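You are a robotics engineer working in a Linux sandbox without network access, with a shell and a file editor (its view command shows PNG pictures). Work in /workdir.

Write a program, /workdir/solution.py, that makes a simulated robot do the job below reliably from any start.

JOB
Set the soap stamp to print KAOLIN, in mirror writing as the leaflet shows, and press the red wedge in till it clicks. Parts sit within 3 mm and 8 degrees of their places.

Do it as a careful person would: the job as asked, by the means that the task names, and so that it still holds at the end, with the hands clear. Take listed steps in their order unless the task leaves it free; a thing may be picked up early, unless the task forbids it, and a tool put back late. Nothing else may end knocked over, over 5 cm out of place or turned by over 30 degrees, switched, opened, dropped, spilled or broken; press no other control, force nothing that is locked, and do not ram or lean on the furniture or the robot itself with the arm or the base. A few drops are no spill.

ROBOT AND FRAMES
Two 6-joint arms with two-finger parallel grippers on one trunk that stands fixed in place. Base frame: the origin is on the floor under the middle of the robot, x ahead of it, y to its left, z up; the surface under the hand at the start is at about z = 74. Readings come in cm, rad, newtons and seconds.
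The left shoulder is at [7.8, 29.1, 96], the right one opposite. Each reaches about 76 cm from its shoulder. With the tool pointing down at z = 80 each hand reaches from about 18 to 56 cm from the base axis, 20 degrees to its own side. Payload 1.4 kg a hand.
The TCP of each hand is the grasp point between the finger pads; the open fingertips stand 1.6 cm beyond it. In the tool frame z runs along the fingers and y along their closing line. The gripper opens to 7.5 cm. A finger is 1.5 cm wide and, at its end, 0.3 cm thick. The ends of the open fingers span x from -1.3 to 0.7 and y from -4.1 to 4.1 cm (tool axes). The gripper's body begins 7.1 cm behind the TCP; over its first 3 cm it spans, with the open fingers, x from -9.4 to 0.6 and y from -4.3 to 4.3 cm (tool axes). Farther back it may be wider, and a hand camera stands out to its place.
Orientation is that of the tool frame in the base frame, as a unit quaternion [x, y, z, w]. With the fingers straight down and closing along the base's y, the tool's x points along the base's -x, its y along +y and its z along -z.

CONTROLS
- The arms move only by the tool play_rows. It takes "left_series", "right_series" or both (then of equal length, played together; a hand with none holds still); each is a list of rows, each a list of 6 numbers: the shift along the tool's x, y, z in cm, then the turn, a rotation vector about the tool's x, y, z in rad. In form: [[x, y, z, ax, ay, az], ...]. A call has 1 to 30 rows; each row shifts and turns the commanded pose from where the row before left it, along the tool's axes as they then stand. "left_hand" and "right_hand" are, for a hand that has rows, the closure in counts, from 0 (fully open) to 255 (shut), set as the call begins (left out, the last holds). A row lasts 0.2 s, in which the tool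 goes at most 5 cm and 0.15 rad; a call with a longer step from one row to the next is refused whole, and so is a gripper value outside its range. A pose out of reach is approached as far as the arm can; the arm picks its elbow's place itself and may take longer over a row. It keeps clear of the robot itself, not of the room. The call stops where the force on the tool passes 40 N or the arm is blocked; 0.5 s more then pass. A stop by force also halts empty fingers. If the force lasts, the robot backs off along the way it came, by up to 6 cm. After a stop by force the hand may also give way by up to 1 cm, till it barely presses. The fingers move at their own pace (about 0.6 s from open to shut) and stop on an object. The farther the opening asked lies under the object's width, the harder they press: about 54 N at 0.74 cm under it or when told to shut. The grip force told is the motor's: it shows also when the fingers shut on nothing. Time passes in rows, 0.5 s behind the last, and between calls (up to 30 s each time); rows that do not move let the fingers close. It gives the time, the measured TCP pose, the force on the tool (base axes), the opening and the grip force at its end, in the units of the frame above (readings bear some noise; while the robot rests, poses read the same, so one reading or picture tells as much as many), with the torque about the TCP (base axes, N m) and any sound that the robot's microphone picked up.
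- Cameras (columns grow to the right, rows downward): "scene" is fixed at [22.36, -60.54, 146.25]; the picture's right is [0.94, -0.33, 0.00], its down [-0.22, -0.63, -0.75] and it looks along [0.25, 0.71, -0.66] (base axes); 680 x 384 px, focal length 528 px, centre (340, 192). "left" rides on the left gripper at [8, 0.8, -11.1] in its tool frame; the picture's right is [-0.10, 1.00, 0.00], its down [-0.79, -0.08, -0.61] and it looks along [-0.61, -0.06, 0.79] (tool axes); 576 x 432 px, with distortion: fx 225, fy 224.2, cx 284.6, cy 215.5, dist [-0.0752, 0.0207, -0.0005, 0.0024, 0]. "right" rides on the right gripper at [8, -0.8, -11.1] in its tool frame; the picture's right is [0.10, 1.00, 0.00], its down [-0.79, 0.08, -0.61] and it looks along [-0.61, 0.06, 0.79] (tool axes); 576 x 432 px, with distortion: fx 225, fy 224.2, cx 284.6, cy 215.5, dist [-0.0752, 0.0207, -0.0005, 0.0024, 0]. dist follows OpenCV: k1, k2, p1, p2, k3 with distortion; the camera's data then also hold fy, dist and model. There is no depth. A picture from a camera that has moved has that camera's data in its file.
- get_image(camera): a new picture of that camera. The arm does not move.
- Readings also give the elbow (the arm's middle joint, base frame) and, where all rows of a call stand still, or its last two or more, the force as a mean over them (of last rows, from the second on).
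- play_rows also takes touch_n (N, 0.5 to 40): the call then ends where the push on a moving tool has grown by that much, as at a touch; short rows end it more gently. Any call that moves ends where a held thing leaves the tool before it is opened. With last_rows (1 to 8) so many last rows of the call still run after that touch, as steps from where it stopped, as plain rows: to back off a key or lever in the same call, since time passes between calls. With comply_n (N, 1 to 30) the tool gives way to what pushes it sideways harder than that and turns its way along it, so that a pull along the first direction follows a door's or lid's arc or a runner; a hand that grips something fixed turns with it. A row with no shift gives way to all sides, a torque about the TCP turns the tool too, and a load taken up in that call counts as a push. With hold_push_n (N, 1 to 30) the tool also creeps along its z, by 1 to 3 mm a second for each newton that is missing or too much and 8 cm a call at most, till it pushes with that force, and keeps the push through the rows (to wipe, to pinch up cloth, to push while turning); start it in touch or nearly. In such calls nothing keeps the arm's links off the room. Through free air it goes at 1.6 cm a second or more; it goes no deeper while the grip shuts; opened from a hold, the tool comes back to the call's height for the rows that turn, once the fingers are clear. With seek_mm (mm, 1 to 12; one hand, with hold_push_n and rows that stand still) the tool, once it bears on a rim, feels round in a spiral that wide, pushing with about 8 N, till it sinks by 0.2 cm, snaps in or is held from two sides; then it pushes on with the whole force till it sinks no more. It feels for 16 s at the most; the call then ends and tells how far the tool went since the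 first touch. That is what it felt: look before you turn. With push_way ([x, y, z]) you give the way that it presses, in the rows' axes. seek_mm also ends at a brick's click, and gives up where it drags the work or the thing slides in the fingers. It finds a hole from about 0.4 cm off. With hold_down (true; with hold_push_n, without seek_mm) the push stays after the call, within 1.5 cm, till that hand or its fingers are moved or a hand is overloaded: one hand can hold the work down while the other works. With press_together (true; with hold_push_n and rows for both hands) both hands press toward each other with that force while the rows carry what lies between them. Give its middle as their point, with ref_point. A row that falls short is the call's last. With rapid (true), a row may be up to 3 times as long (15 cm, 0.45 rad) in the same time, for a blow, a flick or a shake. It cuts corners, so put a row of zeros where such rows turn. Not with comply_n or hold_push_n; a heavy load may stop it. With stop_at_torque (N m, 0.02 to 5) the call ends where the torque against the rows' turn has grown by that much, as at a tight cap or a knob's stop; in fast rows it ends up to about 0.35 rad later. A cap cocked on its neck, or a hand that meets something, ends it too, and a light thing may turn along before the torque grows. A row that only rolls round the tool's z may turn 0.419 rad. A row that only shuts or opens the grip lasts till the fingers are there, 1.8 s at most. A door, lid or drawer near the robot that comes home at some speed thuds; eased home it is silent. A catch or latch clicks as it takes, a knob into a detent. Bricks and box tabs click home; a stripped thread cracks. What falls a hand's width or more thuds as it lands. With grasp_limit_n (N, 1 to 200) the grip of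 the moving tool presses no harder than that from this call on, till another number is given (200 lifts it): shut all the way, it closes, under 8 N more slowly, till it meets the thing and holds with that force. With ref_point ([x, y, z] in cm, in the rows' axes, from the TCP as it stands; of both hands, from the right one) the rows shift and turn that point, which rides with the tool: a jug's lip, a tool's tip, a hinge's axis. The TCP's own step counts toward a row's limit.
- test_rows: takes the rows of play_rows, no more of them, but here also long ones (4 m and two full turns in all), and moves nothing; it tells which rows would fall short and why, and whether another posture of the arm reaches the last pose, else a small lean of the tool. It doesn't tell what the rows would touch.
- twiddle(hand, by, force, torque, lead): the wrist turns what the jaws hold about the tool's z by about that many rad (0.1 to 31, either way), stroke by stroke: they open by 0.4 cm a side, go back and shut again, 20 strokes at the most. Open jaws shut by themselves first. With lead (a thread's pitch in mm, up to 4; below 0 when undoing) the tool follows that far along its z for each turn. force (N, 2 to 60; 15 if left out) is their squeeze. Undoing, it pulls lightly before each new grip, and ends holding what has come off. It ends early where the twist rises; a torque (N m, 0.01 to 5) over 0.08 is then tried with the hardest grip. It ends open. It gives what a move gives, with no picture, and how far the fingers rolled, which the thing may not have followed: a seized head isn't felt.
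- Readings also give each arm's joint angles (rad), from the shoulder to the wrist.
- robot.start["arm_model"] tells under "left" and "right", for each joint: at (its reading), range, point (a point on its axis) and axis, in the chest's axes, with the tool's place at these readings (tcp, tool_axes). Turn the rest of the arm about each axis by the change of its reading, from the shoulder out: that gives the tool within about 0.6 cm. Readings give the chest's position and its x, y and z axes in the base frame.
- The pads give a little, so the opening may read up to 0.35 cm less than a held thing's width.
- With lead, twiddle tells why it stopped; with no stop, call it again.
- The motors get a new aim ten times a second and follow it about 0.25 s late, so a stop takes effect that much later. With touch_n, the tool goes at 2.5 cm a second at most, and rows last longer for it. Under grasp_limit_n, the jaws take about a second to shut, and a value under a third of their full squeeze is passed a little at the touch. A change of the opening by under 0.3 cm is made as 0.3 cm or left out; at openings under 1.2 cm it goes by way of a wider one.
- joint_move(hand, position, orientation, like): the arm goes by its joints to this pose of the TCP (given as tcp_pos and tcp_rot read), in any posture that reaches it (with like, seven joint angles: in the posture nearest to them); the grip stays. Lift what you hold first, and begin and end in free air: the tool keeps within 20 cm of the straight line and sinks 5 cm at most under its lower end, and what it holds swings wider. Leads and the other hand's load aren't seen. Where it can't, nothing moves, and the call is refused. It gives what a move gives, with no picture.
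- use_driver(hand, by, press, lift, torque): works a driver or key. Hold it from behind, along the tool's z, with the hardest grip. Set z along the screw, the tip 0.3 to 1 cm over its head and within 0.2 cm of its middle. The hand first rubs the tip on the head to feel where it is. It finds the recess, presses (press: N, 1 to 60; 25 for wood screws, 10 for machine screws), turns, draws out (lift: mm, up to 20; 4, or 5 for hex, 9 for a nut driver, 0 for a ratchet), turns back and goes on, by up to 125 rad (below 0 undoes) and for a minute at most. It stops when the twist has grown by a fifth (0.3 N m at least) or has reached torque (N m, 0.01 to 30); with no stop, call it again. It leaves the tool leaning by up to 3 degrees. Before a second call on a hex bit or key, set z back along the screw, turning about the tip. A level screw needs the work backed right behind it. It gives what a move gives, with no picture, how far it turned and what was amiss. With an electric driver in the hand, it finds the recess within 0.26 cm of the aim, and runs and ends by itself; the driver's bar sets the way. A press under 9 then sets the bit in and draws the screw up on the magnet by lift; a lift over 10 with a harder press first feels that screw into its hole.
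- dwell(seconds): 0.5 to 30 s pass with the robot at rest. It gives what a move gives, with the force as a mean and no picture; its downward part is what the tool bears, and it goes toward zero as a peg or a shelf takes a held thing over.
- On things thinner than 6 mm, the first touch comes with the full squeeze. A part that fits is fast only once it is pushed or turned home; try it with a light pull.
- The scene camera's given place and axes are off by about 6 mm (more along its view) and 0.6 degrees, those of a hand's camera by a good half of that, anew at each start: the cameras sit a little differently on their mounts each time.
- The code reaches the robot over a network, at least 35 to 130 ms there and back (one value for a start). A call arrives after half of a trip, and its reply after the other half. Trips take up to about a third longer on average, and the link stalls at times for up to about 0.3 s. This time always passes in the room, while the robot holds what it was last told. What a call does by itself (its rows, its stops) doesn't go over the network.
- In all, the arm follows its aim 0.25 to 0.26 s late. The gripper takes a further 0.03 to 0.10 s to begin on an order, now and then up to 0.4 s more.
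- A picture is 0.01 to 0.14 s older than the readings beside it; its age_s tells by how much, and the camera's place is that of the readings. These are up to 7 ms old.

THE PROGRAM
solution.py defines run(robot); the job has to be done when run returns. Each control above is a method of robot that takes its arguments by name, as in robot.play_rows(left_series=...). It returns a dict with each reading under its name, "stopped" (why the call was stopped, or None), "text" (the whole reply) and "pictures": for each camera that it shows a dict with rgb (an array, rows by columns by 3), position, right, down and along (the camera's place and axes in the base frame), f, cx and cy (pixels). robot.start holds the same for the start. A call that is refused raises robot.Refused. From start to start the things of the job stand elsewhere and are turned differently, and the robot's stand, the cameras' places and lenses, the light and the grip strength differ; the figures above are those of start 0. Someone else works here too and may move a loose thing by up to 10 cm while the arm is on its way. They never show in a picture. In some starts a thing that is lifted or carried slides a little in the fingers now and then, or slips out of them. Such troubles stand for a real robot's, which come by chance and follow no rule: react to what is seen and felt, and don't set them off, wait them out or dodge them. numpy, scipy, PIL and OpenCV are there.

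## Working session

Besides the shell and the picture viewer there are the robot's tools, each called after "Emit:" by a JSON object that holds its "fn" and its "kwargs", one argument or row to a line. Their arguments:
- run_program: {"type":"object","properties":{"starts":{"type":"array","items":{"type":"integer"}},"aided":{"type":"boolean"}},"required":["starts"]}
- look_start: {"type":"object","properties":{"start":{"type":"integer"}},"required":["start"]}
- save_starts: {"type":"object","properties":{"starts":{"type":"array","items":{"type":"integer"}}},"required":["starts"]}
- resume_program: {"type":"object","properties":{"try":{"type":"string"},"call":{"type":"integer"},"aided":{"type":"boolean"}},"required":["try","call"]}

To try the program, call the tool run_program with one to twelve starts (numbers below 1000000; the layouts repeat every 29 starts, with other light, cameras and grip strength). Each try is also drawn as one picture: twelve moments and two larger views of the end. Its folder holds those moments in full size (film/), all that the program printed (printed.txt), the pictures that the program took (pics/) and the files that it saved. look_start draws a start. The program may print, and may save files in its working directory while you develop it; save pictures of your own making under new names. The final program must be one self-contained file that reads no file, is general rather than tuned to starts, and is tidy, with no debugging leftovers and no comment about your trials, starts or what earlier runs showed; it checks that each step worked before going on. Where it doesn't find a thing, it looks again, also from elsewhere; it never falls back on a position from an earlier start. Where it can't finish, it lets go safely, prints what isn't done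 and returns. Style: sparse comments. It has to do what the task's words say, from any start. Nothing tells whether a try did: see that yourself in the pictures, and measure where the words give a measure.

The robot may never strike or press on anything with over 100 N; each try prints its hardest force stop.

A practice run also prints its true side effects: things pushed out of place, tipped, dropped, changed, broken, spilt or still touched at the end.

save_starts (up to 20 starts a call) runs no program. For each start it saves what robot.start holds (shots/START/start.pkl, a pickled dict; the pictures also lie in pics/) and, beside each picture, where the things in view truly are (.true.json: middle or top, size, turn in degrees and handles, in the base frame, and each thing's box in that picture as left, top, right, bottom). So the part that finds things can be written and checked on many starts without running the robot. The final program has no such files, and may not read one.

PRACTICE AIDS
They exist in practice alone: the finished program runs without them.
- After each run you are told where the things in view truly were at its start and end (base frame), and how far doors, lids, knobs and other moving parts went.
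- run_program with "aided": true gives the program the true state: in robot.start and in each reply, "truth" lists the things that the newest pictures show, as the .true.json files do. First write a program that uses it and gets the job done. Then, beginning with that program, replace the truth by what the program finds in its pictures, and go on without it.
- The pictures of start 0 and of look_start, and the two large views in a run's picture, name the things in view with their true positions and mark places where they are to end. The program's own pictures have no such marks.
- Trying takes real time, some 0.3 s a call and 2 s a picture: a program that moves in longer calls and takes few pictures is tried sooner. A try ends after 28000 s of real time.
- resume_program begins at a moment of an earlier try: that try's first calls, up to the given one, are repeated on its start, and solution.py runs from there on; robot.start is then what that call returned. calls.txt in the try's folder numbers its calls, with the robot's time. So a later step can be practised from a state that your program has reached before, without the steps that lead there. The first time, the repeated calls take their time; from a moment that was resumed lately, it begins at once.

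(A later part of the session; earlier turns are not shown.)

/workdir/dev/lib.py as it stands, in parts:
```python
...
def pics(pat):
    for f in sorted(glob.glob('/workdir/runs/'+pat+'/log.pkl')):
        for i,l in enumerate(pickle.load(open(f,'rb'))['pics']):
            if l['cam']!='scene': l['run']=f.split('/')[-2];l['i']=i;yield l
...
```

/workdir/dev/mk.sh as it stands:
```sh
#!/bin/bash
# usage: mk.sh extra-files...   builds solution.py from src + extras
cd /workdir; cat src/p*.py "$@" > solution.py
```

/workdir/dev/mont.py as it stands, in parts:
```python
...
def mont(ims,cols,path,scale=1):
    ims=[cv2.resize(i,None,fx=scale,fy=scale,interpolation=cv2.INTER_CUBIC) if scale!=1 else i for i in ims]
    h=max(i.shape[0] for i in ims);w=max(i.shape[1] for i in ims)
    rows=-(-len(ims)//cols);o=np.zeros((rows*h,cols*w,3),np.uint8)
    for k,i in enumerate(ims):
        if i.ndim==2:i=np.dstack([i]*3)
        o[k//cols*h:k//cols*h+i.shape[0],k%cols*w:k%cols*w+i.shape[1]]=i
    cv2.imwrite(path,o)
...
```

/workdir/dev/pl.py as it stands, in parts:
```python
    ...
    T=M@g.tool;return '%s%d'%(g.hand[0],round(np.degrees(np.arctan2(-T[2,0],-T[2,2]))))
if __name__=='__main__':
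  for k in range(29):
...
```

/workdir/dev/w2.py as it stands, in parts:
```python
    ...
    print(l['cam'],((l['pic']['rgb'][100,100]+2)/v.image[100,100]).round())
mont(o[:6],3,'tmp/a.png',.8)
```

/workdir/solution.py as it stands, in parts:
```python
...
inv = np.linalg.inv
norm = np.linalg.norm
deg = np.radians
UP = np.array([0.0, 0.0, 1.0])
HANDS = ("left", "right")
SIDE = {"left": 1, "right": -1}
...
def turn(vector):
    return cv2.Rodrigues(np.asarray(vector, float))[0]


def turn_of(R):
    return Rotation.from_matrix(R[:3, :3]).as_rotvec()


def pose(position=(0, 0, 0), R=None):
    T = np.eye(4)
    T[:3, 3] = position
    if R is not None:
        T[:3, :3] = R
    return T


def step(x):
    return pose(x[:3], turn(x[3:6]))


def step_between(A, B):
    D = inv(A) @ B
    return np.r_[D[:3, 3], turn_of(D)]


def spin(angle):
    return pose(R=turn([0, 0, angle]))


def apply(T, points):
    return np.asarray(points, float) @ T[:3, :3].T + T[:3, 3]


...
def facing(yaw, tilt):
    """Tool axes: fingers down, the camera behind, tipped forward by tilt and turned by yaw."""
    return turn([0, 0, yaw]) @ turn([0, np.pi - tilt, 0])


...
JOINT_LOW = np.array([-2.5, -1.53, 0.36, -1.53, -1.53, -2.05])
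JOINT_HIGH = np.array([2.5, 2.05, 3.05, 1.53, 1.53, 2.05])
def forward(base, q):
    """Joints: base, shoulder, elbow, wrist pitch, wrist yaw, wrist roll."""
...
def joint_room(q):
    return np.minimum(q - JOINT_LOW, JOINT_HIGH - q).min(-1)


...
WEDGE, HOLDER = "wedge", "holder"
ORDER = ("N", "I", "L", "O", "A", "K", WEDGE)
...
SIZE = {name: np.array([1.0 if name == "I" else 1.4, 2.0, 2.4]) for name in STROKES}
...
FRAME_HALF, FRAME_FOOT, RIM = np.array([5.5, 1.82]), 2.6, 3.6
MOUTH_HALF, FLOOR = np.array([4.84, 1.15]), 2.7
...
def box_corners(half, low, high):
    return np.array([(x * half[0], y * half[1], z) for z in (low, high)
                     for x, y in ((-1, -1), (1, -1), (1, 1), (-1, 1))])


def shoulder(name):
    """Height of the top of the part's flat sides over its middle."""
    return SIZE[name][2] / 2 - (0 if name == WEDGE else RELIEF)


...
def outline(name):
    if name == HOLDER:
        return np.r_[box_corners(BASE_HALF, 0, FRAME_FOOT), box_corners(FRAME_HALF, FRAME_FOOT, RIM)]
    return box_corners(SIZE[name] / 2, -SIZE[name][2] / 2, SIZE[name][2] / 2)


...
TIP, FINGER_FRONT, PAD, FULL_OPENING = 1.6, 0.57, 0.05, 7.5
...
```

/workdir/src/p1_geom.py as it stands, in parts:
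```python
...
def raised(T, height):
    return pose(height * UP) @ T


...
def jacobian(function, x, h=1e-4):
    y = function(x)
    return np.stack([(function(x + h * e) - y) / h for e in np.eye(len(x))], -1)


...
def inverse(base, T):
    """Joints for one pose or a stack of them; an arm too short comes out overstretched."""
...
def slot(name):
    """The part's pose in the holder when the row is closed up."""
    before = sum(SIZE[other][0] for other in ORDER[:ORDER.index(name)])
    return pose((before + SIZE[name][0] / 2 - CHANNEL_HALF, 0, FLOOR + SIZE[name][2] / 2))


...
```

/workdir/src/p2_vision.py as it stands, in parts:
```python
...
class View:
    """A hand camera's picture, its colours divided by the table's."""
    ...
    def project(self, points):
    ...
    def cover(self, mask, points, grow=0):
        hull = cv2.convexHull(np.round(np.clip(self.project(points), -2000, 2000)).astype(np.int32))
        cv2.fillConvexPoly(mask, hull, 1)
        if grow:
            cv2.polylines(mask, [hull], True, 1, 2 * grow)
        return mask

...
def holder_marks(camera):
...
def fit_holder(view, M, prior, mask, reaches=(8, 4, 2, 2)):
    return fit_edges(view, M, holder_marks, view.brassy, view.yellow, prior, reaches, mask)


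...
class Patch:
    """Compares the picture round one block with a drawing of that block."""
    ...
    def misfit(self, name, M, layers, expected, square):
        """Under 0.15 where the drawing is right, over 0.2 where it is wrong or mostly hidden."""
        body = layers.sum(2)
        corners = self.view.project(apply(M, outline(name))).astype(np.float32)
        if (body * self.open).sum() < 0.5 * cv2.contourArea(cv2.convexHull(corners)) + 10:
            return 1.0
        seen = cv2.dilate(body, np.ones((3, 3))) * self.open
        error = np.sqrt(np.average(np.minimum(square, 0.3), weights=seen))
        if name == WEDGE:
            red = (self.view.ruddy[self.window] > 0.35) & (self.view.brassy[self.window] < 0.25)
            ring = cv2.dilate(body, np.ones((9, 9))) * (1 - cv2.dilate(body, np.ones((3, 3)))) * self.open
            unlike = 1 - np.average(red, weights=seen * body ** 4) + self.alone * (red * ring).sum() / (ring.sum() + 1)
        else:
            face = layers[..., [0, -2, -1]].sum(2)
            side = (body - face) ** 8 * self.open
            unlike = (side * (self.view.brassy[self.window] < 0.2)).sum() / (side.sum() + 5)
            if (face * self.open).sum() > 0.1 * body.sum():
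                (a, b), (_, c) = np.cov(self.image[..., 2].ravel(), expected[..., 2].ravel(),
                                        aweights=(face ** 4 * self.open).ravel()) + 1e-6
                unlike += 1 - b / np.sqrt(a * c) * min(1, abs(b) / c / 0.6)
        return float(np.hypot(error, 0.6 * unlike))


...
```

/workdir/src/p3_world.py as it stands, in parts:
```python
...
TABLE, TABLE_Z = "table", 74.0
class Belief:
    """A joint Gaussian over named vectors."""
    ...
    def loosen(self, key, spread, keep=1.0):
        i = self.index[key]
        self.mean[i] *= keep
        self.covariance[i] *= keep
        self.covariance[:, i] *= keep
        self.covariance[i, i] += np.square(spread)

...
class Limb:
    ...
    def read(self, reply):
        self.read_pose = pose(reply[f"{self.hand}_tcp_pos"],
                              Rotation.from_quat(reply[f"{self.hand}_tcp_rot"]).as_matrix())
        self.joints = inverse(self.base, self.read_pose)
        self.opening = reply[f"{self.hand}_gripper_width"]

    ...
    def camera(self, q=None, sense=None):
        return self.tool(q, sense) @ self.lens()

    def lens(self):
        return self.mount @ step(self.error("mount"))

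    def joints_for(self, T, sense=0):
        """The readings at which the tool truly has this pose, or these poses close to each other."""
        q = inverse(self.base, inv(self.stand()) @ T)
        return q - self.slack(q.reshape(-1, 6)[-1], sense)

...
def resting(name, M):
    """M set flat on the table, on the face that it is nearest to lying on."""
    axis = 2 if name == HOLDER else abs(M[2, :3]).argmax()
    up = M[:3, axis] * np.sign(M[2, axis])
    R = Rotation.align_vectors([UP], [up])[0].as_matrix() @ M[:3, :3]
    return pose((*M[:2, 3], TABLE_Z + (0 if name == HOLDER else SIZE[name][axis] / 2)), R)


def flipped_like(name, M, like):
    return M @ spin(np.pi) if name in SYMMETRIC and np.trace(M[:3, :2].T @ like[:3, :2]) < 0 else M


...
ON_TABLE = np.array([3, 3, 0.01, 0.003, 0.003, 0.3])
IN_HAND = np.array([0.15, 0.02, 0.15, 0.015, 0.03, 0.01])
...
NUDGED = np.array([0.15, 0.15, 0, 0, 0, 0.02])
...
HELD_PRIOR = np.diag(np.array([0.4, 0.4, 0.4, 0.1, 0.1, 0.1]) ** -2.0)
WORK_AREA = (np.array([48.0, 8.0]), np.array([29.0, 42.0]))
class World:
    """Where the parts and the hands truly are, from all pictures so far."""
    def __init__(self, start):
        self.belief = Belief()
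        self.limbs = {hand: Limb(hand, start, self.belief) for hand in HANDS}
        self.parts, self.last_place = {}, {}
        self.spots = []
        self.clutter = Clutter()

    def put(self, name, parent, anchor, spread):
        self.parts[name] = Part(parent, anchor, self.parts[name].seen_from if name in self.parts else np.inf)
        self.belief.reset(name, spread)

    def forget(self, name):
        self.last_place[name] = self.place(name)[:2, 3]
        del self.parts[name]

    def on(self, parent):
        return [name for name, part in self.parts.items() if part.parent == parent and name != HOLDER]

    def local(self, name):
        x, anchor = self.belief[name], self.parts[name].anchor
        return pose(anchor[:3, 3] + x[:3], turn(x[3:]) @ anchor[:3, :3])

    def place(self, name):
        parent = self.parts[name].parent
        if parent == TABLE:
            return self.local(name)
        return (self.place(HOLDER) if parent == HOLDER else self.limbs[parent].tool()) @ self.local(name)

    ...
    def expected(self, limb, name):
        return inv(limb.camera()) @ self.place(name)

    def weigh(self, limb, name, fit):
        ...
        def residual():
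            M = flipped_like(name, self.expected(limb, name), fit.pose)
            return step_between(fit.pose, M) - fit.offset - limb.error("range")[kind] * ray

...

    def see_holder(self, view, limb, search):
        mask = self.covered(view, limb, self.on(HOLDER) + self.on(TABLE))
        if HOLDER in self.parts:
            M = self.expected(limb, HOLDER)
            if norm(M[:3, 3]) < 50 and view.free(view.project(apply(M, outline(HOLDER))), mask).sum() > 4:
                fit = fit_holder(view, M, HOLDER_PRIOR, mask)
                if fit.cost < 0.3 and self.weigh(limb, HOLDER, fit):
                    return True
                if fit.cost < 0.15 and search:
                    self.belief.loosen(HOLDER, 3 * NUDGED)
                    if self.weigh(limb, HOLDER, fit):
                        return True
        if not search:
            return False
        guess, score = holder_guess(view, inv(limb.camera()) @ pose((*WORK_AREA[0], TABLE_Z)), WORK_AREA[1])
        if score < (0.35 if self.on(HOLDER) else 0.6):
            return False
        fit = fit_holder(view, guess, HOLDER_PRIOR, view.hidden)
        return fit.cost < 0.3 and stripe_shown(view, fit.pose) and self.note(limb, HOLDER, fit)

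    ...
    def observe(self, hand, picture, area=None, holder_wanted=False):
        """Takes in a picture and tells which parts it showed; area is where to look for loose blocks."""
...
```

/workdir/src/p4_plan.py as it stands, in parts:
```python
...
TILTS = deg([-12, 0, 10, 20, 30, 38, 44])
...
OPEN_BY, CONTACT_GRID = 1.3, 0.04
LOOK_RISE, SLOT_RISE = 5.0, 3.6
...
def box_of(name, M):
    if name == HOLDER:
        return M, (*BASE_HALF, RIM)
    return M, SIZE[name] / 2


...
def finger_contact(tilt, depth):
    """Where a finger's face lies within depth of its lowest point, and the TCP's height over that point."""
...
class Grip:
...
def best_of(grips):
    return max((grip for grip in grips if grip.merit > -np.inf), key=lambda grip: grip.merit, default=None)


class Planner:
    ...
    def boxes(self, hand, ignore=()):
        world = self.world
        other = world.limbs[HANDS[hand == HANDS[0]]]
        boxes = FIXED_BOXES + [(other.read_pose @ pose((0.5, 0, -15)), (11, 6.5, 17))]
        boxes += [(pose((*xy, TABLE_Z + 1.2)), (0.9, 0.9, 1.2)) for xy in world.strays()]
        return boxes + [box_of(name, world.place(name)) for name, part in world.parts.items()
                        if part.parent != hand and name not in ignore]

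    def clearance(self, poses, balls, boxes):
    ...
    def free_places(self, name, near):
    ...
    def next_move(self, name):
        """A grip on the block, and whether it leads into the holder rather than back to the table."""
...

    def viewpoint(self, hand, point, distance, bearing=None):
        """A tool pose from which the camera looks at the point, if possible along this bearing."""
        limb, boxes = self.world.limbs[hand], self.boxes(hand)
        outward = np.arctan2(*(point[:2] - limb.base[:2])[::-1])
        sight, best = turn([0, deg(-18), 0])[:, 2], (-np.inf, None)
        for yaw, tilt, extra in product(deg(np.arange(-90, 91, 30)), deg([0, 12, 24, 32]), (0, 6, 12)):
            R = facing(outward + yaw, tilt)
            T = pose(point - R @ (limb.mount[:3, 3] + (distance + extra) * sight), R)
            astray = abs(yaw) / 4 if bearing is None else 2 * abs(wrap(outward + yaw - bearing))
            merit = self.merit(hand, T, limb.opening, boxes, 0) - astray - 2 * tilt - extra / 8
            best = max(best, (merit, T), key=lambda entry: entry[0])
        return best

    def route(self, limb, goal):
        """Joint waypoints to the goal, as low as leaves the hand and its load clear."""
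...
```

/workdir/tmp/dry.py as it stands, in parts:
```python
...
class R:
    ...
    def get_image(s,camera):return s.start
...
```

```bash
cd /workdir && cat > src/p5_motion.py <<'E'


# ---------------------------------------------------------------- motion

class Setback(Exception):
    """A step didn't work; the job goes on from a fresh look."""


# A joint starts to follow only once its command leads by this much.
FRICTION = np.array([10, 24, 20, 17, 17, 15]) * 1e-3
REACH = np.array([50, 50, 35, 25, 25, 20])
GRIP_FORCE = 22


class Arm:
    def __init__(self, robot, limb):
        self.robot, self.limb, self.hand = robot, limb, limb.hand
        self.reply = robot.start
        self.command = self.goal = None
        self.bias, self.lean = np.zeros(6), np.zeros(6)
        self.learnt_at = np.zeros(6)

    def call(self, control, **arguments):
        self.reply = getattr(self.robot, control)(**arguments)
        self.limb.read(self.reply)

    def rows(self, rows, **options):
        """Whether all rows were played as given."""
        for k in range(0, len(rows), 30):
            self.call("play_rows", **{f"{self.hand}_series": np.round(rows[k:k + 30], 6).tolist()}, **options)
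            if self.reply["stopped"] or "as far as the arm can" in self.reply["text"]:
                return False
        return True

    def play(self, commands, **options):
        rows, at = [], self.command
        for T in commands:
            whole = step_between(at, T)
            for left in range(int(max(norm(whole[:3]) / 4, norm(whole[3:]) / 0.13)) + 1, 0, -1):
                rows.append(step_between(at, T) / left)
                at = at @ step(rows[-1])
        self.command = None
        if not self.rows(rows, **options):
            raise Setback(f"the {self.hand} arm stopped: {self.reply['stopped'] or 'out of reach'}")
        self.command = at

    def regain(self, height):
        """Rises out of any contact and makes the command known again."""
        goal = self.limb.read_pose[2, 3] + height
        for _ in range(8):
            if self.limb.read_pose[2, 3] >= goal:
                break
            self.rows([np.r_[self.limb.read_pose[2, :3] * 0.7, 0, 0, 0]] * 3)
        q = np.clip(self.limb.joints, JOINT_LOW + 0.02, JOINT_HIGH - 0.02)
        T = forward(self.limb.base, q)
        self.call("joint_move", hand=self.hand, position=T[:3, 3].tolist(), like=self.reply[f"{self.hand}_joint angles"],
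                  orientation=Rotation.from_matrix(T[:3, :3]).as_quat().tolist())
        self.command, self.goal, self.lean = T, self.limb.joints, np.zeros(6)

    def drive(self, waypoints, pace, pause=0, **options):
        """Takes the joint readings through the waypoints, at pace cm a row."""
        commands = []
        for q in waypoints:
            if joint_room(q) < 0:
                raise Setback(f"the {self.hand} arm can't reach that far")
        for q in waypoints:
            move = q - self.goal
            lean = np.where(abs(move) > 0.003, np.sign(move), self.lean)
            path = np.linspace(self.goal, q, int(abs(move * REACH).max() / pace) + 2)
            commands += list(path[int(np.all(lean == self.lean)):] + lean * FRICTION)
            commands += commands[-1:] * pause
            self.goal, self.lean = q, lean
        commands += commands[-1:] * 2
        self.limb.sense = self.lean[0]
        self.play([forward(self.limb.base, np.clip(q + self.bias, JOINT_LOW, JOINT_HIGH)) for q in commands], **options)

    def line(self, A, B, pace=0.5):
        """Moves the tool straight from where it was sent to, near the true pose A, to the true pose B."""
        whole = step_between(A, B)
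        shares = np.linspace(0, 1, int(norm(whole[:3]) / 1.7) + 2)[1:]
        self.drive(self.limb.joints_for(np.array([A @ step(whole * s) for s in shares]), self.lean[0]), pace)

    def rise(self, height):
        T = self.limb.tool(self.goal, self.lean[0])
        self.line(T, raised(T, height), 0.8)

    def approach(self, T, height=1.5, sense=1):
        """Comes down to the true pose T with every joint running the same way each time."""
        above, goal = self.limb.joints_for(np.array([raised(T, height), T]), sense)
        way = np.where(abs(goal - above) > 0.003, np.sign(goal - above), 1)
        way[0] = sense
        self.drive([above, np.clip(above - 1.4 * way * FRICTION, JOINT_LOW, JOINT_HIGH), above, goal], 0.6)
        gain = 0.8 if norm(goal - self.learnt_at) > 0.3 else 0.5
        self.bias = np.clip(self.bias + gain * (goal - self.limb.joints), -0.04, 0.04)
        self.learnt_at = goal

    def open_to(self, width):
        self.play([self.command], **{f"{self.hand}_hand": round(255 * (1 - width / FULL_OPENING))})

    def squeeze(self, force=GRIP_FORCE):
        self.play([self.command] * 2, grasp_limit_n=force, **{f"{self.hand}_hand": 255})

    def press(self, force):
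        """Pushes straight down with this force; tells whether a click was heard."""
        self.command = None
        self.rows(np.zeros((8, 6)), hold_push_n=force, push_way=(-self.limb.tool()[2, :3]).tolist())
        return any(sound in str(self.reply.get("heard", "")) for sound in ("snap", "click"))
E
cat > src/p6_job.py <<'E'


# ---------------------------------------------------------------- the job

# Poses high over everything, for the left hand: position, yaw and tilt.
PARK = ((24, 42, 98), 0, 9)
SURVEY = (((31, 24, 96), 0, 5), ((32, 4, 96), -25, 5), ((48, 6, 96), -15, 20), ((47, 28, 96), 5, 15))
HOVER, GAP, SHOVE = RIM - FLOOR + 0.3, 0.45, 0.3
ATTEMPTS = 10


def high_pose(hand, position, yaw, tilt):
    return pose(np.multiply(position, (1, SIDE[hand], 1)), facing(deg(yaw) * SIDE[hand], deg(tilt)))


class Job:
    def __init__(self, robot):
        self.robot = robot
        self.world = World(robot.start)
        self.planner = Planner(self.world)
        self.arms = {hand: Arm(robot, limb) for hand, limb in self.world.limbs.items()}
        self.busy = None
        self.clicked = False

    # ---- looking and travelling

    def look(self, arm, around=None, half=8.0, holder_wanted=False):
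        picture = self.robot.get_image(camera=arm.hand)["pictures"][arm.hand]
        area = None if around is None else (np.array(around[:2]), np.broadcast_to(half, 2))
        return self.world.observe(arm.hand, picture, area, holder_wanted)

    def travel(self, arm, T):
        waypoints = self.planner.route(arm.limb, arm.limb.joints_for(T))
        if waypoints is None:
            raise Setback("no clear way")
        arm.drive(waypoints, 3.5, pause=1)

    def arrive(self, arm, T, sense=1):
        self.travel(arm, raised(T, 1.5))
        arm.approach(T, sense=sense)

    def park(self):
        if self.busy:
            self.travel(self.busy, high_pose(self.busy.hand, *PARK))
            self.busy = None

    def take(self, hand):
        if self.busy is not self.arms[hand]:
            self.park()
            self.busy = self.arms[hand]
        return self.busy

    def survey(self):
        for hand, arm in self.arms.items():
            self.world.observe(hand, self.robot.start["pictures"][hand], WORK_AREA, True)
            arm.regain(0)
            arm.drive([arm.limb.joints_for(high_pose(hand, *PARK))], 3.5)
        for hand, arm in self.arms.items():
            for entry in SURVEY:
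                arm.approach(high_pose(hand, *entry), 0.5) if arm.drive(
                    [arm.limb.joints_for(raised(high_pose(hand, *entry), 0.5))], 3.5) else None
                self.look(arm, *WORK_AREA, True)
            arm.drive([arm.limb.joints_for(high_pose(hand, *PARK))], 3.5)

    def inspect(self, xy, distance=22, bearing=None, half=12.0):
        """Looks at a place on the table with whichever hand sees it best; tells which parts showed."""
        loaded = [hand for hand in HANDS if self.world.on(hand)]
        views = {hand: self.planner.viewpoint(hand, np.array([*xy, TABLE_Z + 1.5]), distance, bearing)
                 for hand in loaded or HANDS}
        hand = max(views, key=lambda hand: views[hand][0] + (self.arms[hand] is self.busy))
        if views[hand][1] is None:
            return set()
        arm = self.take(hand)
        self.arrive(arm, views[hand][1])
        return self.look(arm, xy, half, True)

    def search(self, name):
        world = self.world
        last = world.last_place.get(name, WORK_AREA[0])
        places = [(last, 30, 16)] * (name in world.last_place)
        grid = sorted(product((32, 47, 62), (-18, 0, 18, 36)), key=lambda xy: norm(xy - last))
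        places += [(np.array(xy, float), 32, 16) for xy in grid]
        visited = []
        while name not in world.parts:
            strays = [xy for xy in world.strays() if name != HOLDER and all(norm(xy - old) > 2.5 for old in visited)]
            if strays and (len(places) <= len(grid)):
                visited.append(min(strays, key=lambda xy: norm(xy - last)))
                self.inspect(visited[-1], 20)
            elif places:
                xy, distance, half = places.pop(0)
                self.inspect(xy, distance, half=half)
            else:
                raise Setback(f"the {name} isn't to be found")

    # ---- handling

    def pick(self, name, grip):
        world, arm = self.world, self.take(grip.hand)
        planned = world.place(name)

        def target():
            return world.place(name) @ grip.tool

        def check(seen):
            if name not in seen:
                if name in world.parts:
                    world.forget(name)
                raise Setback(f"the {name} isn't where it was")
            moved = step_between(planned, flipped_like(name, world.place(name), planned))
            if norm(moved[:3]) > 1.5 or norm(moved[3:]) > 0.2:
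                raise Setback(f"the {name} has moved")

        arm.open_to(grip.width + OPEN_BY)
        self.arrive(arm, raised(target(), LOOK_RISE))
        check(self.look(arm, planned[:3, 3], 7.0) | world.track(arm.limb, name))
        for _ in range(4):
            arm.approach(raised(target(), 2.0))
            check(self.look(arm) | world.track(arm.limb, name))
            miss = inv(target())[:3, :3] @ (arm.limb.tool() - raised(target(), 2.0))[:3, 3]
            if norm(miss) < 0.2:
                break
        arm.line(raised(target(), 2.0), target())
        if arm.limb.tool()[2, 3] > target()[2, 3] + 0.5:
            raise Setback(f"the fingers met something over the {name}")
        arm.squeeze()
        if abs(arm.limb.opening - grip.width + 0.1) > 0.3:
            arm.open_to(grip.width + OPEN_BY)
            world.forget(name)
            raise Setback(f"the fingers missed the {name}")
        world.attach(arm.limb, name)
        arm.rise(LOOK_RISE)
        return arm

    def release(self, arm, name, parent, width):
        self.world.detach(name, parent)
        arm.open_to(width + OPEN_BY)
        arm.rise(LOOK_RISE)

    def look_holding(self, arm, name, **options):
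        seen = self.look(arm, **options)
        if name not in seen:
            raise Setback(f"the {name} doesn't show between the fingers")
        return seen

    def set_down(self, arm, name, grip):
        world = self.world

        def target():
            return grip.goal @ inv(world.local(name))

        self.arrive(arm, raised(target(), LOOK_RISE))
        self.look_holding(arm, name, around=grip.goal[:3, 3])
        arm.approach(raised(target(), 1.5))
        arm.line(raised(target(), 1.5), raised(target(), -0.15))
        self.release(arm, name, TABLE, grip.width)

    def insert(self, arm, name, grip):
        world = self.world
        gap = world.row_excess(name) + (GAP if name != WEDGE else 0)

        def target(along, height):
            return world.place(HOLDER) @ pose((along, 0, height)) @ slot(name) @ grip.goal @ inv(world.local(name))

        def miss():
            """How far the block's foot is from its place."""
            foot = apply(inv(world.place(HOLDER)) @ world.place(name), -SIZE[name][2] / 2 * UP)
            return foot - (slot(name)[0, 3], 0, FLOOR)

        def look():
            if HOLDER not in self.look_holding(arm, name):
                self.find_holder_again()
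                return False
            return True

        sense = np.sign(arm.limb.joints_for(target(0, 0))[0] - arm.limb.joints_for(target(1, 0))[0])
        sighted = False
        for _ in range(12):
            if not sighted:
                self.arrive(arm, target(gap, SLOT_RISE), sense)
                sighted = look()
                continue
            arm.approach(target(gap, HOVER), sense=sense)
            sighted = look()
            if not sighted or abs(miss()[1]) > 0.1 or abs(miss()[0] - gap) > 0.22:
                continue
            arm.line(target(gap, HOVER), target(gap, 0.1))
            world.belief.loosen(HOLDER, NUDGED / 3)
            if miss()[2] < 0.5:
                break
        else:
            raise Setback(f"the {name} doesn't go into the channel")
        if name != WEDGE:
            arm.line(target(gap, 0.1), target(-SHOVE, 0.05), 0.25)
            world.belief.loosen(HOLDER, NUDGED)
        self.release(arm, name, HOLDER, grip.width)
        self.look(arm)
        if not world.track(arm.limb, name):
            print("not seen in holder", name)

    def find_holder_again(self):
        if HOLDER not in self.inspect(self.world.place(HOLDER)[:2, 3], 28):
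            self.world.lose_holder()
            self.search(HOLDER)

    def set_part(self, name):
        world = self.world
        for wanted in (HOLDER, name):
            self.search(wanted)
        if world.parts[name].parent == HOLDER:
            return True
        grip, straight = self.planner.next_move(name)
        if grip is None:
            raise Setback(f"the {name} can't be gripped")
        arm = self.pick(name, grip)
        (self.insert if straight else self.set_down)(arm, name, grip)
        return False

    def lock(self):
        world = self.world
        grip = self.planner.pressing()
        if grip is None:
            raise Setback("the wedge can't be reached")
        arm = self.take(grip.hand)

        def target(height):
            return raised(world.place(HOLDER) @ slot(WEDGE) @ grip.tool, height)

        self.arrive(arm, target(SLOT_RISE))
        self.look(arm, holder_wanted=True)
        arm.squeeze(200)
        for _ in range(3):
            arm.approach(target(1.0))
            if HOLDER not in self.look(arm):
                self.find_holder_again()
                raise Setback("the holder has moved")
            if norm((arm.limb.tool() - target(1.0))[:2, 3]) < 0.15:
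                break
        arm.line(target(1.0), target(-0.1))
        for force in (12, 20, 26, 30):
            if arm.press(force):
                self.clicked = True
                break
        world.belief.loosen(HOLDER, NUDGED)
        arm.regain(3)
        return self.clicked

    def recover(self):
        """Gets the busy hand free and empty."""
        arm, world = self.busy, self.world
        if arm is None:
            return
        if arm.command is None:
            arm.regain(2.5)
        elif arm.limb.tool()[2, 3] < TABLE_Z + 6:
            arm.rise(3)
        for name in world.on(arm.hand):
            if arm.limb.opening < 0.7:
                world.forget(name)
                arm.open_to(4)
                continue
            grip = self.planner.unloading(arm.limb, name)
            self.set_down(arm, name, grip)

    def persist(self, step, *arguments):
        """Repeats a step until it tells that it is done."""
        for attempt in range(ATTEMPTS):
            self.planner.whim = 0.15 * max(attempt - 1, 0)
            try:
                self.recover()
                if step(*arguments):
                    return True
            except (Setback, self.robot.Refused) as trouble:
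                print("Trying again:", trouble)
        return False

    def run(self):
        self.survey()
        for name in ORDER:
            if not self.persist(self.set_part, name):
                print("not set", name)
                break
        else:
            self.persist(self.lock)
        self.recover()
        self.park()


def run(robot):
    Job(robot).run()
E
python3 - <<'E'
s=open('/workdir/src/p6_job.py').read()
s=s.replace('''                arm.approach(high_pose(hand, *entry), 0.5) if arm.drive(
                    [arm.limb.joints_for(raised(high_pose(hand, *entry), 0.5))], 3.5) else None
''','''                arm.drive([arm.limb.joints_for(high_pose(hand, *entry))], 3.5, pause=1)
''')
s=s.replace("            self.world.lose_holder()\n","            self.world.forget(HOLDER)\n")
open('/workdir/src/p6_job.py','w').write(s)
s=open('/workdir/src/p3_world.py').read()
s=s.replace('''    def on(self, parent):
        return [name for name, part in self.parts.items() if part.parent == parent and name != HOLDER]
''','''    def attach(self, limb, name):
        """The fingers centre the block between them and square it up."""
        M = inv(limb.tool()) @ self.place(name)
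        across = M[:3, abs(M[1, :3]).argmax()]
        R = Rotation.align_vectors([(0, np.sign(across[1]), 0)], [across])[0].as_matrix()
        self.put(name, limb.hand, pose(M[:3, 3] * (1, 0, 1), R @ M[:3, :3]), IN_HAND)

    def detach(self, name, parent):
        M = self.place(name)
        if parent == TABLE:
            self.put(name, TABLE, resting(name, M), ON_TABLE)
        else:
            self.put(name, HOLDER, flipped_like(name, slot(name), inv(self.place(HOLDER)) @ M), IN_HOLDER)

    def on(self, parent):
        if parent == HOLDER and HOLDER not in self.parts:
            return []
        return [name for name, part in self.parts.items() if part.parent == parent and name != HOLDER]

    def row_excess(self, name):
        """How far the letter before this part stands out of its place."""
        before = ORDER[:ORDER.index(name)][-1:]
        return max([self.local(other)[0, 3] - slot(other)[0, 3] for other in before] + [0])
''')
s=s.replace('''    def see_holder(self''','''    def track(self, limb, name):
        """Fits a known block in the last picture, however flat the view of it."""
        if name not in self.parts:
            return set()
        view, M = self.view, self.expected(limb, name)
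        mask = view.hidden
        if self.parts[name].parent == HOLDER:
            top = box_corners(SIZE[name] / 2 + 0.05, shoulder(name), SIZE[name][2] / 2)
            mask = view.hidden | (1 - view.cover(np.zeros_like(mask), apply(M, top), 2))
        fit = Patch(view, name, M, margin=10, mask=mask, alone=mask is view.hidden).fit(name, M, HELD_PRIOR, 10)
        return {name} if fit.cost < 0.25 and self.weigh(limb, name, fit) else set()

    def see_holder(self''')
s=s.replace("SLID = ","IN_HOLDER = np.array([0.25, 0.04, 0.05, 0.02, 0.03, 0.02])\nSLID = ")
s=s.replace("        self.spots = []\n        self.clutter","        self.spots, self.view = [], None\n        self.clutter")
open('/workdir/src/p3_world.py','w').write(s)
s=open('/workdir/src/p2_vision.py').read()
s=s.replace('''        corners = self.view.project(apply(M, outline(name))).astype(np.float32)
        if (body * self.open).sum() < 0.5 * cv2.contourArea(cv2.convexHull(corners)) + 10:
''','''        corners = self.view.project(apply(M, outline(name)[0 if self.alone else 4:])).astype(np.float32)
        if (body * self.open).sum() < 0.5 * cv2.contourArea(cv2.convexHull(corners)) + 10:
''')
open('/workdir/src/p2_vision.py','w').write(s)
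s=open('/workdir/src/p4_plan.py').read()
s=s.replace('''        return boxes + [box_of(name, world.place(name)) for name, part in world.parts.items()
                        if part.parent != hand and name not in ignore]
''','''        names = world.on(TABLE) + world.on(HOLDER) + [HOLDER] * (HOLDER in world.parts)
        return boxes + [box_of(name, world.place(name)) for name in names if name not in ignore]
''')
s=s.replace('''    def viewpoint(''','''    def unloading(self, limb, name):
        """A goal on the table for the block in the hand."""
        M, grip = self.world.place(name), Grip(limb.hand, inv(self.world.local(name)), limb.opening, 0)
        return self.set_down(name, grip, resting(name, M)[:3, :3], self.free_places(name, M[:2, 3]),
                             {limb.hand: self.boxes(limb.hand)})

    def pressing(self):
        """A pose of the shut fingers on the wedge's top."""
        grips, M = [], self.world.place(HOLDER) @ slot(WEDGE)
        for hand in HANDS:
            boxes = self.boxes(hand, [HOLDER, WEDGE])
            for yaw, tilt in product(deg(np.arange(0, 360, 30)), TILTS):
                xs, tcp_height = finger_contact(tilt, 0.1)
                tool = pose(R=turn([0, 0, yaw])) @ pose((-xs.mean(), 0, shoulder(WEDGE) + tcp_height), facing(0, tilt))
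                merit = self.merit(hand, raised(M @ tool, 0.4), 0, boxes, SLOT_RISE) - 8 * (tilt - deg(5)) ** 2
                grips.append(Grip(hand, tool, 0, merit - 0.3 * abs(np.sin(yaw))))
        return best_of(grips)

    def viewpoint(''')
open('/workdir/src/p4_plan.py','w').write(s)
E
cat > dev/dbg.py <<'E'


# ---- debugging harness
import pickle, time, traceback
np.set_printoptions(precision=2, suppress=True, linewidth=200)
LOGF = open('log.txt', 'w')
DBG = dict(truth={}, pics=[], n=0, t=0)
def L(*a):
    print('%5.0f' % DBG['t'], *a, file=LOGF, flush=True)
def short(n): return 'wedge' if 'wedge' in n else 'holder' if n == 'stamp holder' else n.split()[1].upper() if n.startswith('letter') else None
def wrapm(cls, name, before=None, after=None):
    f = getattr(cls, name)
    def g(self, *a, **k):
        if before: before(self, *a, **k)
        r = f(self, *a, **k)
        if after: after(self, r, *a, **k)
        return r
    setattr(cls, name, g)
class Spy:
    def __init__(s, r): s.r = r; s.start = r.start; s.Refused = r.Refused; s.note(r.start)
    def note(s, o):
        DBG['t'] = o.get('time_s', DBG['t'])
        for t in o.get('truth') or []:
            if short(t['name']): DBG['truth'][short(t['name'])] = t
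    def __getattr__(s, n):
        def f(**k):
            o = getattr(s.r, n)(**k); DBG['n'] += 1; s.note(o)
            ex = [l for l in o.get('text', '').split('\n') if not l.startswith(('left_', 'right_', 'time', 'chest', 'truth')) and 'joints allow' not in l]
            if ex and n != 'get_image': L('  TEXT', DBG['n'], n, ex)
            return o
        return f
def trel(name):
    t, h = DBG['truth'].get(name), DBG['truth'].get(HOLDER)
    if not t or not h or name not in ORDER: return ''
    H = pose((*h['centre'][:2], 74)) @ spin(deg(h['yaw']))
    return 'TRUE %s yaw %.0f tilt %s' % (apply(inv(H), t['centre']) - slot(name)[:3, 3], (t['yaw'] - h['yaw'] + 90) % 180 - 90, t['tilt'])
def _obs(w, r, hand, picture, area=None, holder_wanted=False):
    k = len(DBG['pics']); limb = w.limbs[hand]
    exp = {n: w.expected(limb, n) for n in w.on(TABLE) + w.on(HOLDER) + w.on(hand) + [HOLDER] * (HOLDER in w.parts)}
    DBG['pics'].append(dict(hand=hand, pic={**picture, 'rgb': cv2.imencode('.png', picture['rgb'])[1]}, exp=exp, parents={n: p.parent for n, p in w.parts.items()}, opening=limb.opening, lens=limb.lens(), camera=limb.camera(), truth=dict(DBG['truth']), call=DBG['n']))
    s = ''
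    for n in w.on(hand):
        s += ' grip %s' % (w.belief[n] * [1, 1, 1, 57, 57, 57])[[0, 2, 4]]
        if HOLDER in r and n in ORDER:
            R = inv(w.place(HOLDER) @ slot(n)) @ w.place(n); R = flipped_like(n, R, np.eye(4))
            s += ' rel %s %s %s' % (R[:3, 3], np.degrees(turn_of(R)).round(), trel(n))
    L('  pic', k, hand[0], ''.join(sorted(n[0] for n in r)), ' '.join(DBG.pop('w', [])), s)
wrapm(World, 'observe', after=_obs)
def _w(w, r, limb, name, fit):
    if not r or name == HOLDER or w.parts[name].parent != TABLE or fit.cost > .15: DBG.setdefault('w', []).append('%s:%.2f%s' % (name[0], fit.cost, '' if r else '!'))
wrapm(World, 'weigh', after=_w)
def _tr(w, r, limb, name):
    L('  track', name, bool(r), ' '.join(DBG.pop('w', [])), *((w.belief[name][:3], trel(name)) if name in w.on(HOLDER) else ()))
wrapm(World, 'track', after=_tr)
def _err(a): return (forward(a.limb.base, a.limb.joints) - forward(a.limb.base, a.goal))[:3, 3]
wrapm(Arm, 'approach', after=lambda a, r, *x, **k: L('  approach', _err(a), 'bias', (a.bias * 1e3).round().astype(int)))
wrapm(Arm, 'line', after=lambda a, r, A, B, *x: L('  line', (B - A)[:3, 3].round(1), 'err', _err(a), 'F', a.reply[a.hand + '_wrist_force']))
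wrapm(Arm, 'squeeze', after=lambda a, r, *x: L('  squeeze', a.limb.opening, a.reply[a.hand + '_grasp_force']))
wrapm(Arm, 'press', after=lambda a, r, f: L('  press', f, r, a.limb.tool()[:3, 3], a.reply[a.hand + '_wrist_force'], trel(WEDGE)))
def _mv(p, r, name):
    g = r[0]
    if g:
        T = p.world.place(name) @ g.tool
        L('PLAN', name, 'call', DBG['n'], 'straight' if r[1] else 'stage %s' % g.goal[:2, 3], g.hand, 'tilt %.0f' % np.degrees(np.arctan2(-T[2, 0], -T[2, 2])), 'merit %.1f' % g.merit, 'at', T[:2, 3], 'q', p.world.limbs[g.hand].joints_for(T))
wrapm(Planner, 'next_move', after=_mv)
wrapm(Job, 'inspect', before=lambda j, xy, *a, **k: L(' inspect', xy, a))
_print = print
def print(*a, **k):
    _print(*a, **k)
    if 'file' not in k: L('PRINT', *a)
_run = run
def run(robot):
    t = time.process_time()
    try:
        _run(Spy(robot))
    except Exception:
        print(traceback.format_exc()[-900:])
    pickle.dump(DBG['pics'], open('pics.pkl', 'wb'))
    print('calls', DBG['n'], 'pics', len(DBG['pics']), 'time', DBG['t'], 'cpu %.0f' % (time.process_time() - t))
E
cat > dev/pv.py <<'E'
from lib import *
def load(run):
    f=sorted(glob.glob('/workdir/runs/'+run+'*/pics.pkl'))[-1];P=pickle.load(open(f,'rb'))
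    for p in P:p['pic']['rgb']=cv2.imdecode(p['pic']['rgb'],1)
    return P
def draw(p,k,crop=None,z=1):
    v=View(p['pic']);im=cv2.resize(p['pic']['rgb'][...,::-1],None,fx=z,fy=z,interpolation=cv2.INTER_CUBIC)
    for n,M in p['exp'].items():
        c=apply(M,outline(n))
        if c[:,2].min()<2:continue
        for u in (v.project(c)+.5)*z-.5:cv2.circle(im,tuple(np.round(np.clip(u,-9999,9999)).astype(int)),1,(0,255,0),-1)
    if crop:im=im[crop[1]*z:crop[3]*z,crop[0]*z:crop[2]*z].copy()
    cv2.putText(im,str(k),(3,20),0,.7,(255,255,0),2);return im
if __name__=='__main__':
    P=load(sys.argv[1]);ks=eval(sys.argv[2]);full=len(sys.argv)>3
    mont([draw(P[k],k) if full else draw(P[k],k,(185,90,385,270),2) for k in ks],min(len(ks),3 if full else 4),'tmp/a.png',.8)
E
dev/mk.sh dev/dbg.py && python3 -c "import ast;ast.parse(open('solution.py').read())"
```

```text
(no output)
```

Emit:
{"fn": "run_program", "kwargs": {
  "starts": [0],
  "aided": true
}}

```text
start 0: the program ran to its end; ended at 60 s after 32 calls; force stops 0; side effects: none; picture: runs/018_start0/film.png
truly, at the start (base frame, cm): stamp holder middle [28.2, 5.8, 75.8], turned -178.0 degrees; letter n block middle [47.7, 13.8, 75.2], turned -176.0 degrees; letter i block middle [42.6, -1.1, 75.2], turned 41.0 degrees; letter l block middle [48.8, -2.5, 75.2], turned -149.0 degrees; letter o block middle [61.5, 3.4, 75.2], turned -46.0 degrees; letter a block middle [48.0, 24.5, 75.2], turned 64.0 degrees; letter k block middle [38.5, -9.1, 75.2], turned -153.0 degrees; lock wedge middle [49.0, -11.5, 75.0], turned -163.0 degrees; letter t block middle [43.3, 15.0, 75.2], turned -90.0 degrees; letter e block middle [49.8, -8.0, 75.2], turned -90.0 degrees; battery pack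 middle [47.3, 33.0, 76.2], turned -90.0 degrees; mould tube middle [53.3, -26.0, 80.0], turned -90.0 degrees; kaolin dose jar middle [56.3, 31.5, 76.7], turned -90.0 degrees; clamp knob middle [47.3, 40.5, 75.0], turned -90.0 degrees; stand post middle [47.3, 47.5, 82.8], turned -90.0 degrees; silicone end plug middle [47.8, -35.0, 75.0], turned -90.0 degrees
truly, at the end (base frame, cm): stamp holder middle [28.2, 5.8, 75.8], turned -178.0 degrees; letter n block middle [47.7, 13.8, 75.2], turned -176.0 degrees; letter i block middle [42.6, -1.1, 75.2], turned 41.0 degrees; letter l block middle [48.8, -2.5, 75.2], turned -149.0 degrees; letter o block middle [61.5, 3.4, 75.2], turned -46.0 degrees; letter a block middle [48.0, 24.5, 75.2], turned 64.0 degrees; letter k block middle [38.5, -9.1, 75.2], turned -153.0 degrees; lock wedge middle [49.0, -11.5, 75.0], turned -163.0 degrees; stand post middle [47.3, 47.5, 82.8], turned -90.0 degrees; clamp knob middle [47.3, 40.5, 75.0], turned -90.0 degrees; battery pack middle [47.3, 33.0, 76.2], turned -90.0 degrees; silicone end plug middle [47.8, -35.0, 75.0], turned -90.0 degrees; mould tube middle [53.3, -26.0, 80.0], turned -90.0 degrees; holder arm middle [55.3, 43.3, 74.7], turned -180.0 degrees; column mould base middle [54.8, -50.0, 82.5], turned -90.0 degrees; kaolin dose jar middle [56.3, 31.5, 76.7], turned -90.0 degrees
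Trying again: no clear way
Trying again: no clear way
Trying again: no clear way
Trying again: no clear way
Trying again: no clear way
Trying again: no clear way
Trying again: no clear way
Trying again: no clear way
Trying again: no clear way
Trying again: no clear way
not set N
Traceback (most recent call last):
  File "solution.py", line 1778, in run
    _run(Spy(robot))
    ~~~~^^^^^^^^^^^^
  File "solution.py", line 1703, in run
    Job(robot).run()
    ~~~~~~~~~~~~~~^^
  File "solution.py", line 1699, in run
    self.park()
    ~~~~~~~~~^^
  File "solution.py", line 1459, in park
    self.travel(self.busy, high_pose(self.busy.hand, *PARK))
    ~~~~~~~~~~~^^^^^^^^^^^^^^^^^^^^^^^^^^^^^^^^^^^^^^^^^^^^^
  File "solution.py", line 1450, in travel
    raise Setback("no clear way")
<run_path>.Setback: no clear way

calls 32 pics 10 time 60.4 cpu 12
```

```bash
cd /workdir && wc -l src/* && cat runs/018_start0/log.txt | head -30 | cut -c1-200
```

```text
  209 src/p1_geom.py
  435 src/p2_vision.py
  411 src/p3_world.py
  253 src/p4_plan.py
  107 src/p5_motion.py
  288 src/p6_job.py
 1703 total
    0   pic 0 l KNTh h:0.00 
    6   pic 1 r Kh h:0.06 
   15   pic 2 l AITh h:0.01 
   19   pic 3 l AILNThw h:0.04! h:0.04 
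   22   pic 4 l ELOw  
   26   pic 5 l ALNT  
   34   pic 6 r KL h:0.01! h:0.01! h:0.09! 
   37   pic 7 r IKLw h:0.06! 
   40   pic 8 r AELNOTw  
   44   pic 9 r EILw  
   48 PLAN N call 22 straight left tilt 10 merit 7.2 at [46.88 13.83] q [-0.37  0.85  1.46  0.63 -0.08 -0.48]
   50 PRINT Trying again: no clear way
   50 PLAN N call 23 straight left tilt 10 merit 7.2 at [46.88 13.83] q [-0.37  0.85  1.46  0.63 -0.08 -0.48]
   51 PRINT Trying again: no clear way
   51 PLAN N call 24 straight left tilt 20 merit 7.4 at [46.78 13.82] q [-0.4   0.73  1.7   0.35 -0.16 -0.49]
   52 PRINT Trying again: no clear way
   52 PLAN N call 25 straight left tilt 20 merit 7.1 at [46.78 13.82] q [-0.4   0.73  1.7   0.35 -0.16 -0.49]
   53 PRINT Trying again: no clear way
   53 PLAN N call 26 straight left tilt 0 merit 8.2 at [46.95 13.84] q [-0.34  1.01  1.18  0.92 -0.   -0.46]
   54 PRINT Trying again: no clear way
   54 PLAN N call 27 straight left tilt 0 merit 8.1 at [46.95 13.84] q [-0.34  1.01  1.18  0.92 -0.   -0.46]
   56 PRINT Trying again: no clear way
   56 PLAN N call 28 straight left tilt 10 merit 6.8 at [46.88 13.83] q [-0.37  0.85  1.46  0.63 -0.08 -0.48]
   57 PRINT Trying again: no clear way
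   57 PLAN N call 29 straight left tilt 10 merit 10.8 at [46.88 13.83] q [-0.37  0.85  1.46  0.63 -0.08 -0.48]
   58 PRINT Trying again: no clear way
   58 PLAN N call 30 straight left tilt 10 merit 8.6 at [46.88 13.83] q [-0.37  0.85  1.46  0.63 -0.08 -0.48]
   59 PRINT Trying again: no clear way
   59 PLAN N call 31 straight left tilt 20 merit 10.1 at [46.78 13.82] q [-0.4   0.73  1.7   0.35 -0.16 -0.49]
   60 PRINT Trying again: no clear way
```

```bash
cd /workdir && sed -i 's/opening=limb.opening, lens/opening=limb.opening, sense=limb.sense, area=area, wanted=holder_wanted, lens/' dev/dbg.py && cat > dev/rp.py <<'E'
from pv import *
run=sys.argv[1];P=load(run);k=int(glob.glob('/workdir/runs/'+run+'*')[0].split('start')[1])
st=pickle.load(open(f'shots/{k%29}/start.pkl','rb'));w=World(st)
up=Belief.update
def upd(s,keys,residual,noise,gate=26):
    i=np.concatenate([s.index[key] for key in keys]);mean=s.mean[i]
    def at(x):s.mean[i]=x;return residual()
    H,r=jacobian(at,mean),at(mean);S=H@s.covariance[np.ix_(i,i)]@H.T+noise;c=r@np.linalg.solve(S,r)
    if c>15 or HOLDER in keys:print('   ',keys[-1],'chi %.0f'%c,r,'sd',np.sqrt(np.diag(S)),'noise',np.sqrt(np.diag(noise)))
    return up(s,keys,residual,noise,gate)
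Belief.update=upd
for i,p in enumerate(P[:10]):
    L=w.limbs[p['hand']];L.opening=p['opening'];v=View(p['pic']);q=inverse(L.base,v.read_pose@inv(L.mount))
    L.sense=p.get('sense',0 if i<2 else np.sign(q[0]-L.joints[0]))
    print(i,sorted(w.observe(p['hand'],p['pic'],WORK_AREA,True)))
E
python3 dev/rp.py 018
```

```text
    holder chi 2 [ 0.032 -0.328 -0.23  -0.109  0.035  0.002] sd [3.254 3.25  0.824 0.095 0.036 0.303] noise [0.144 0.307 0.543 0.091 0.025 0.009]
0 ['K', 'N', 'T', 'holder']
    holder chi 3 [-0.727  0.59  -0.043 -0.04   0.021  0.039] sd [1.469 1.352 0.88  0.045 0.033 0.056] noise [0.201 0.289 0.53  0.037 0.02  0.01 ]
1 ['K', 'holder']
    holder chi 9 [ 0.183  0.193  0.086 -0.037  0.021  0.018] sd [0.366 0.448 0.606 0.029 0.027 0.017] noise [0.13  0.325 0.493 0.027 0.025 0.015]
2 ['A', 'I', 'T', 'holder']
    holder chi 29 [-0.345 -0.226 -0.251  0.022  0.089 -0.003] sd [0.387 0.327 0.554 0.05  0.031 0.01 ] noise [0.141 0.138 0.476 0.049 0.029 0.007]
    holder chi 22 [-0.016 -0.049 -0.271  0.021  0.091  0.001] sd [3.028 3.037 0.61  0.052 0.031 0.3  ] noise [0.141 0.138 0.476 0.049 0.029 0.007]
3 ['A', 'E', 'I', 'L', 'N', 'T', 'holder', 'wedge']
4 ['E', 'L', 'O', 'wedge']
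5 ['A', 'L', 'N', 'T']
    holder chi 42 [-0.374  0.103  0.032  0.102  0.028 -0.02 ] sd [0.441 0.622 0.679 0.023 0.025 0.021] noise [0.18  0.471 0.542 0.02  0.023 0.019]
    holder chi 38 [-0.374  0.103  0.032  0.102  0.028 -0.02 ] sd [0.63  0.766 0.681 0.023 0.025 0.064] noise [0.18  0.471 0.542 0.02  0.023 0.019]
    holder chi 270 [-0.156  1.438  2.179 -0.269  0.042 -0.044] sd [0.629 0.891 0.57  0.017 0.018 0.063] noise [0.173 0.656 0.37  0.013 0.011 0.017]
6 ['K', 'L']
    holder chi 730 [ 0.264  0.659  2.754 -0.524  0.024  0.004] sd [0.54  0.718 0.502 0.021 0.031 0.065] noise [0.107 0.487 0.368 0.019 0.026 0.025]
7 ['I', 'K', 'L', 'wedge']
    wedge chi 21 [-0.551  0.352  1.095 -0.055  0.094  0.055] sd [0.291 0.294 0.543 0.028 0.035 0.027] noise [0.144 0.111 0.5   0.027 0.035 0.023]
8 ['E', 'L', 'N', 'O', 'T', 'wedge']
9 ['E', 'I', 'L', 'wedge']
```

```bash
cd /workdir && cat > dev/x1.py <<'E'
from pv import *
P=load('018');o=[]
for i in(3,6,7):
    p=P[i];v=View(p['pic']);M=p['exp'][HOLDER];f=fit_holder(v,M,HOLDER_PRIOR,v.hidden);print(i,f.cost,step_between(M,f.pose),f.offset)
    im=cv2.resize(p['pic']['rgb'][...,::-1],None,fx=4,fy=4,interpolation=cv2.INTER_CUBIC)
    for X,c in((M,(0,255,0)),(f.pose,(255,0,255))):
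        for u in (v.project(apply(X,holder_marks(inv(X)[:3,3])[:,0]))+.5)*4-.5:cv2.circle(im,tuple(np.round(u).astype(int)),1,c,-1)
    u=(v.project(M[:3,3])*4).astype(int);o.append(np.pad(im,((240,240),(240,240),(0,0)))[u[1]:u[1]+480,u[0]:u[0]+480])
mont(o,3,'tmp/a.png')
E
python3 dev/x1.py
```

```text
3 0.028037383177570097 [ 0.253 -0.11   0.633 -0.032 -0.076 -0.008] [ 0.032  0.014  0.044  0.007 -0.009 -0.001]
6 0.07476635514018692 [-0.204 -1.24  -2.501  0.238 -0.002 -0.018] [-0.042 -0.163 -0.098 -0.003  0.008 -0.012]
7 0.10280373831775702 [-0.002  0.769 -2.375  0.494  0.005 -0.013] [ 0.016  0.286  0.193  0.027 -0.011  0.011]
```

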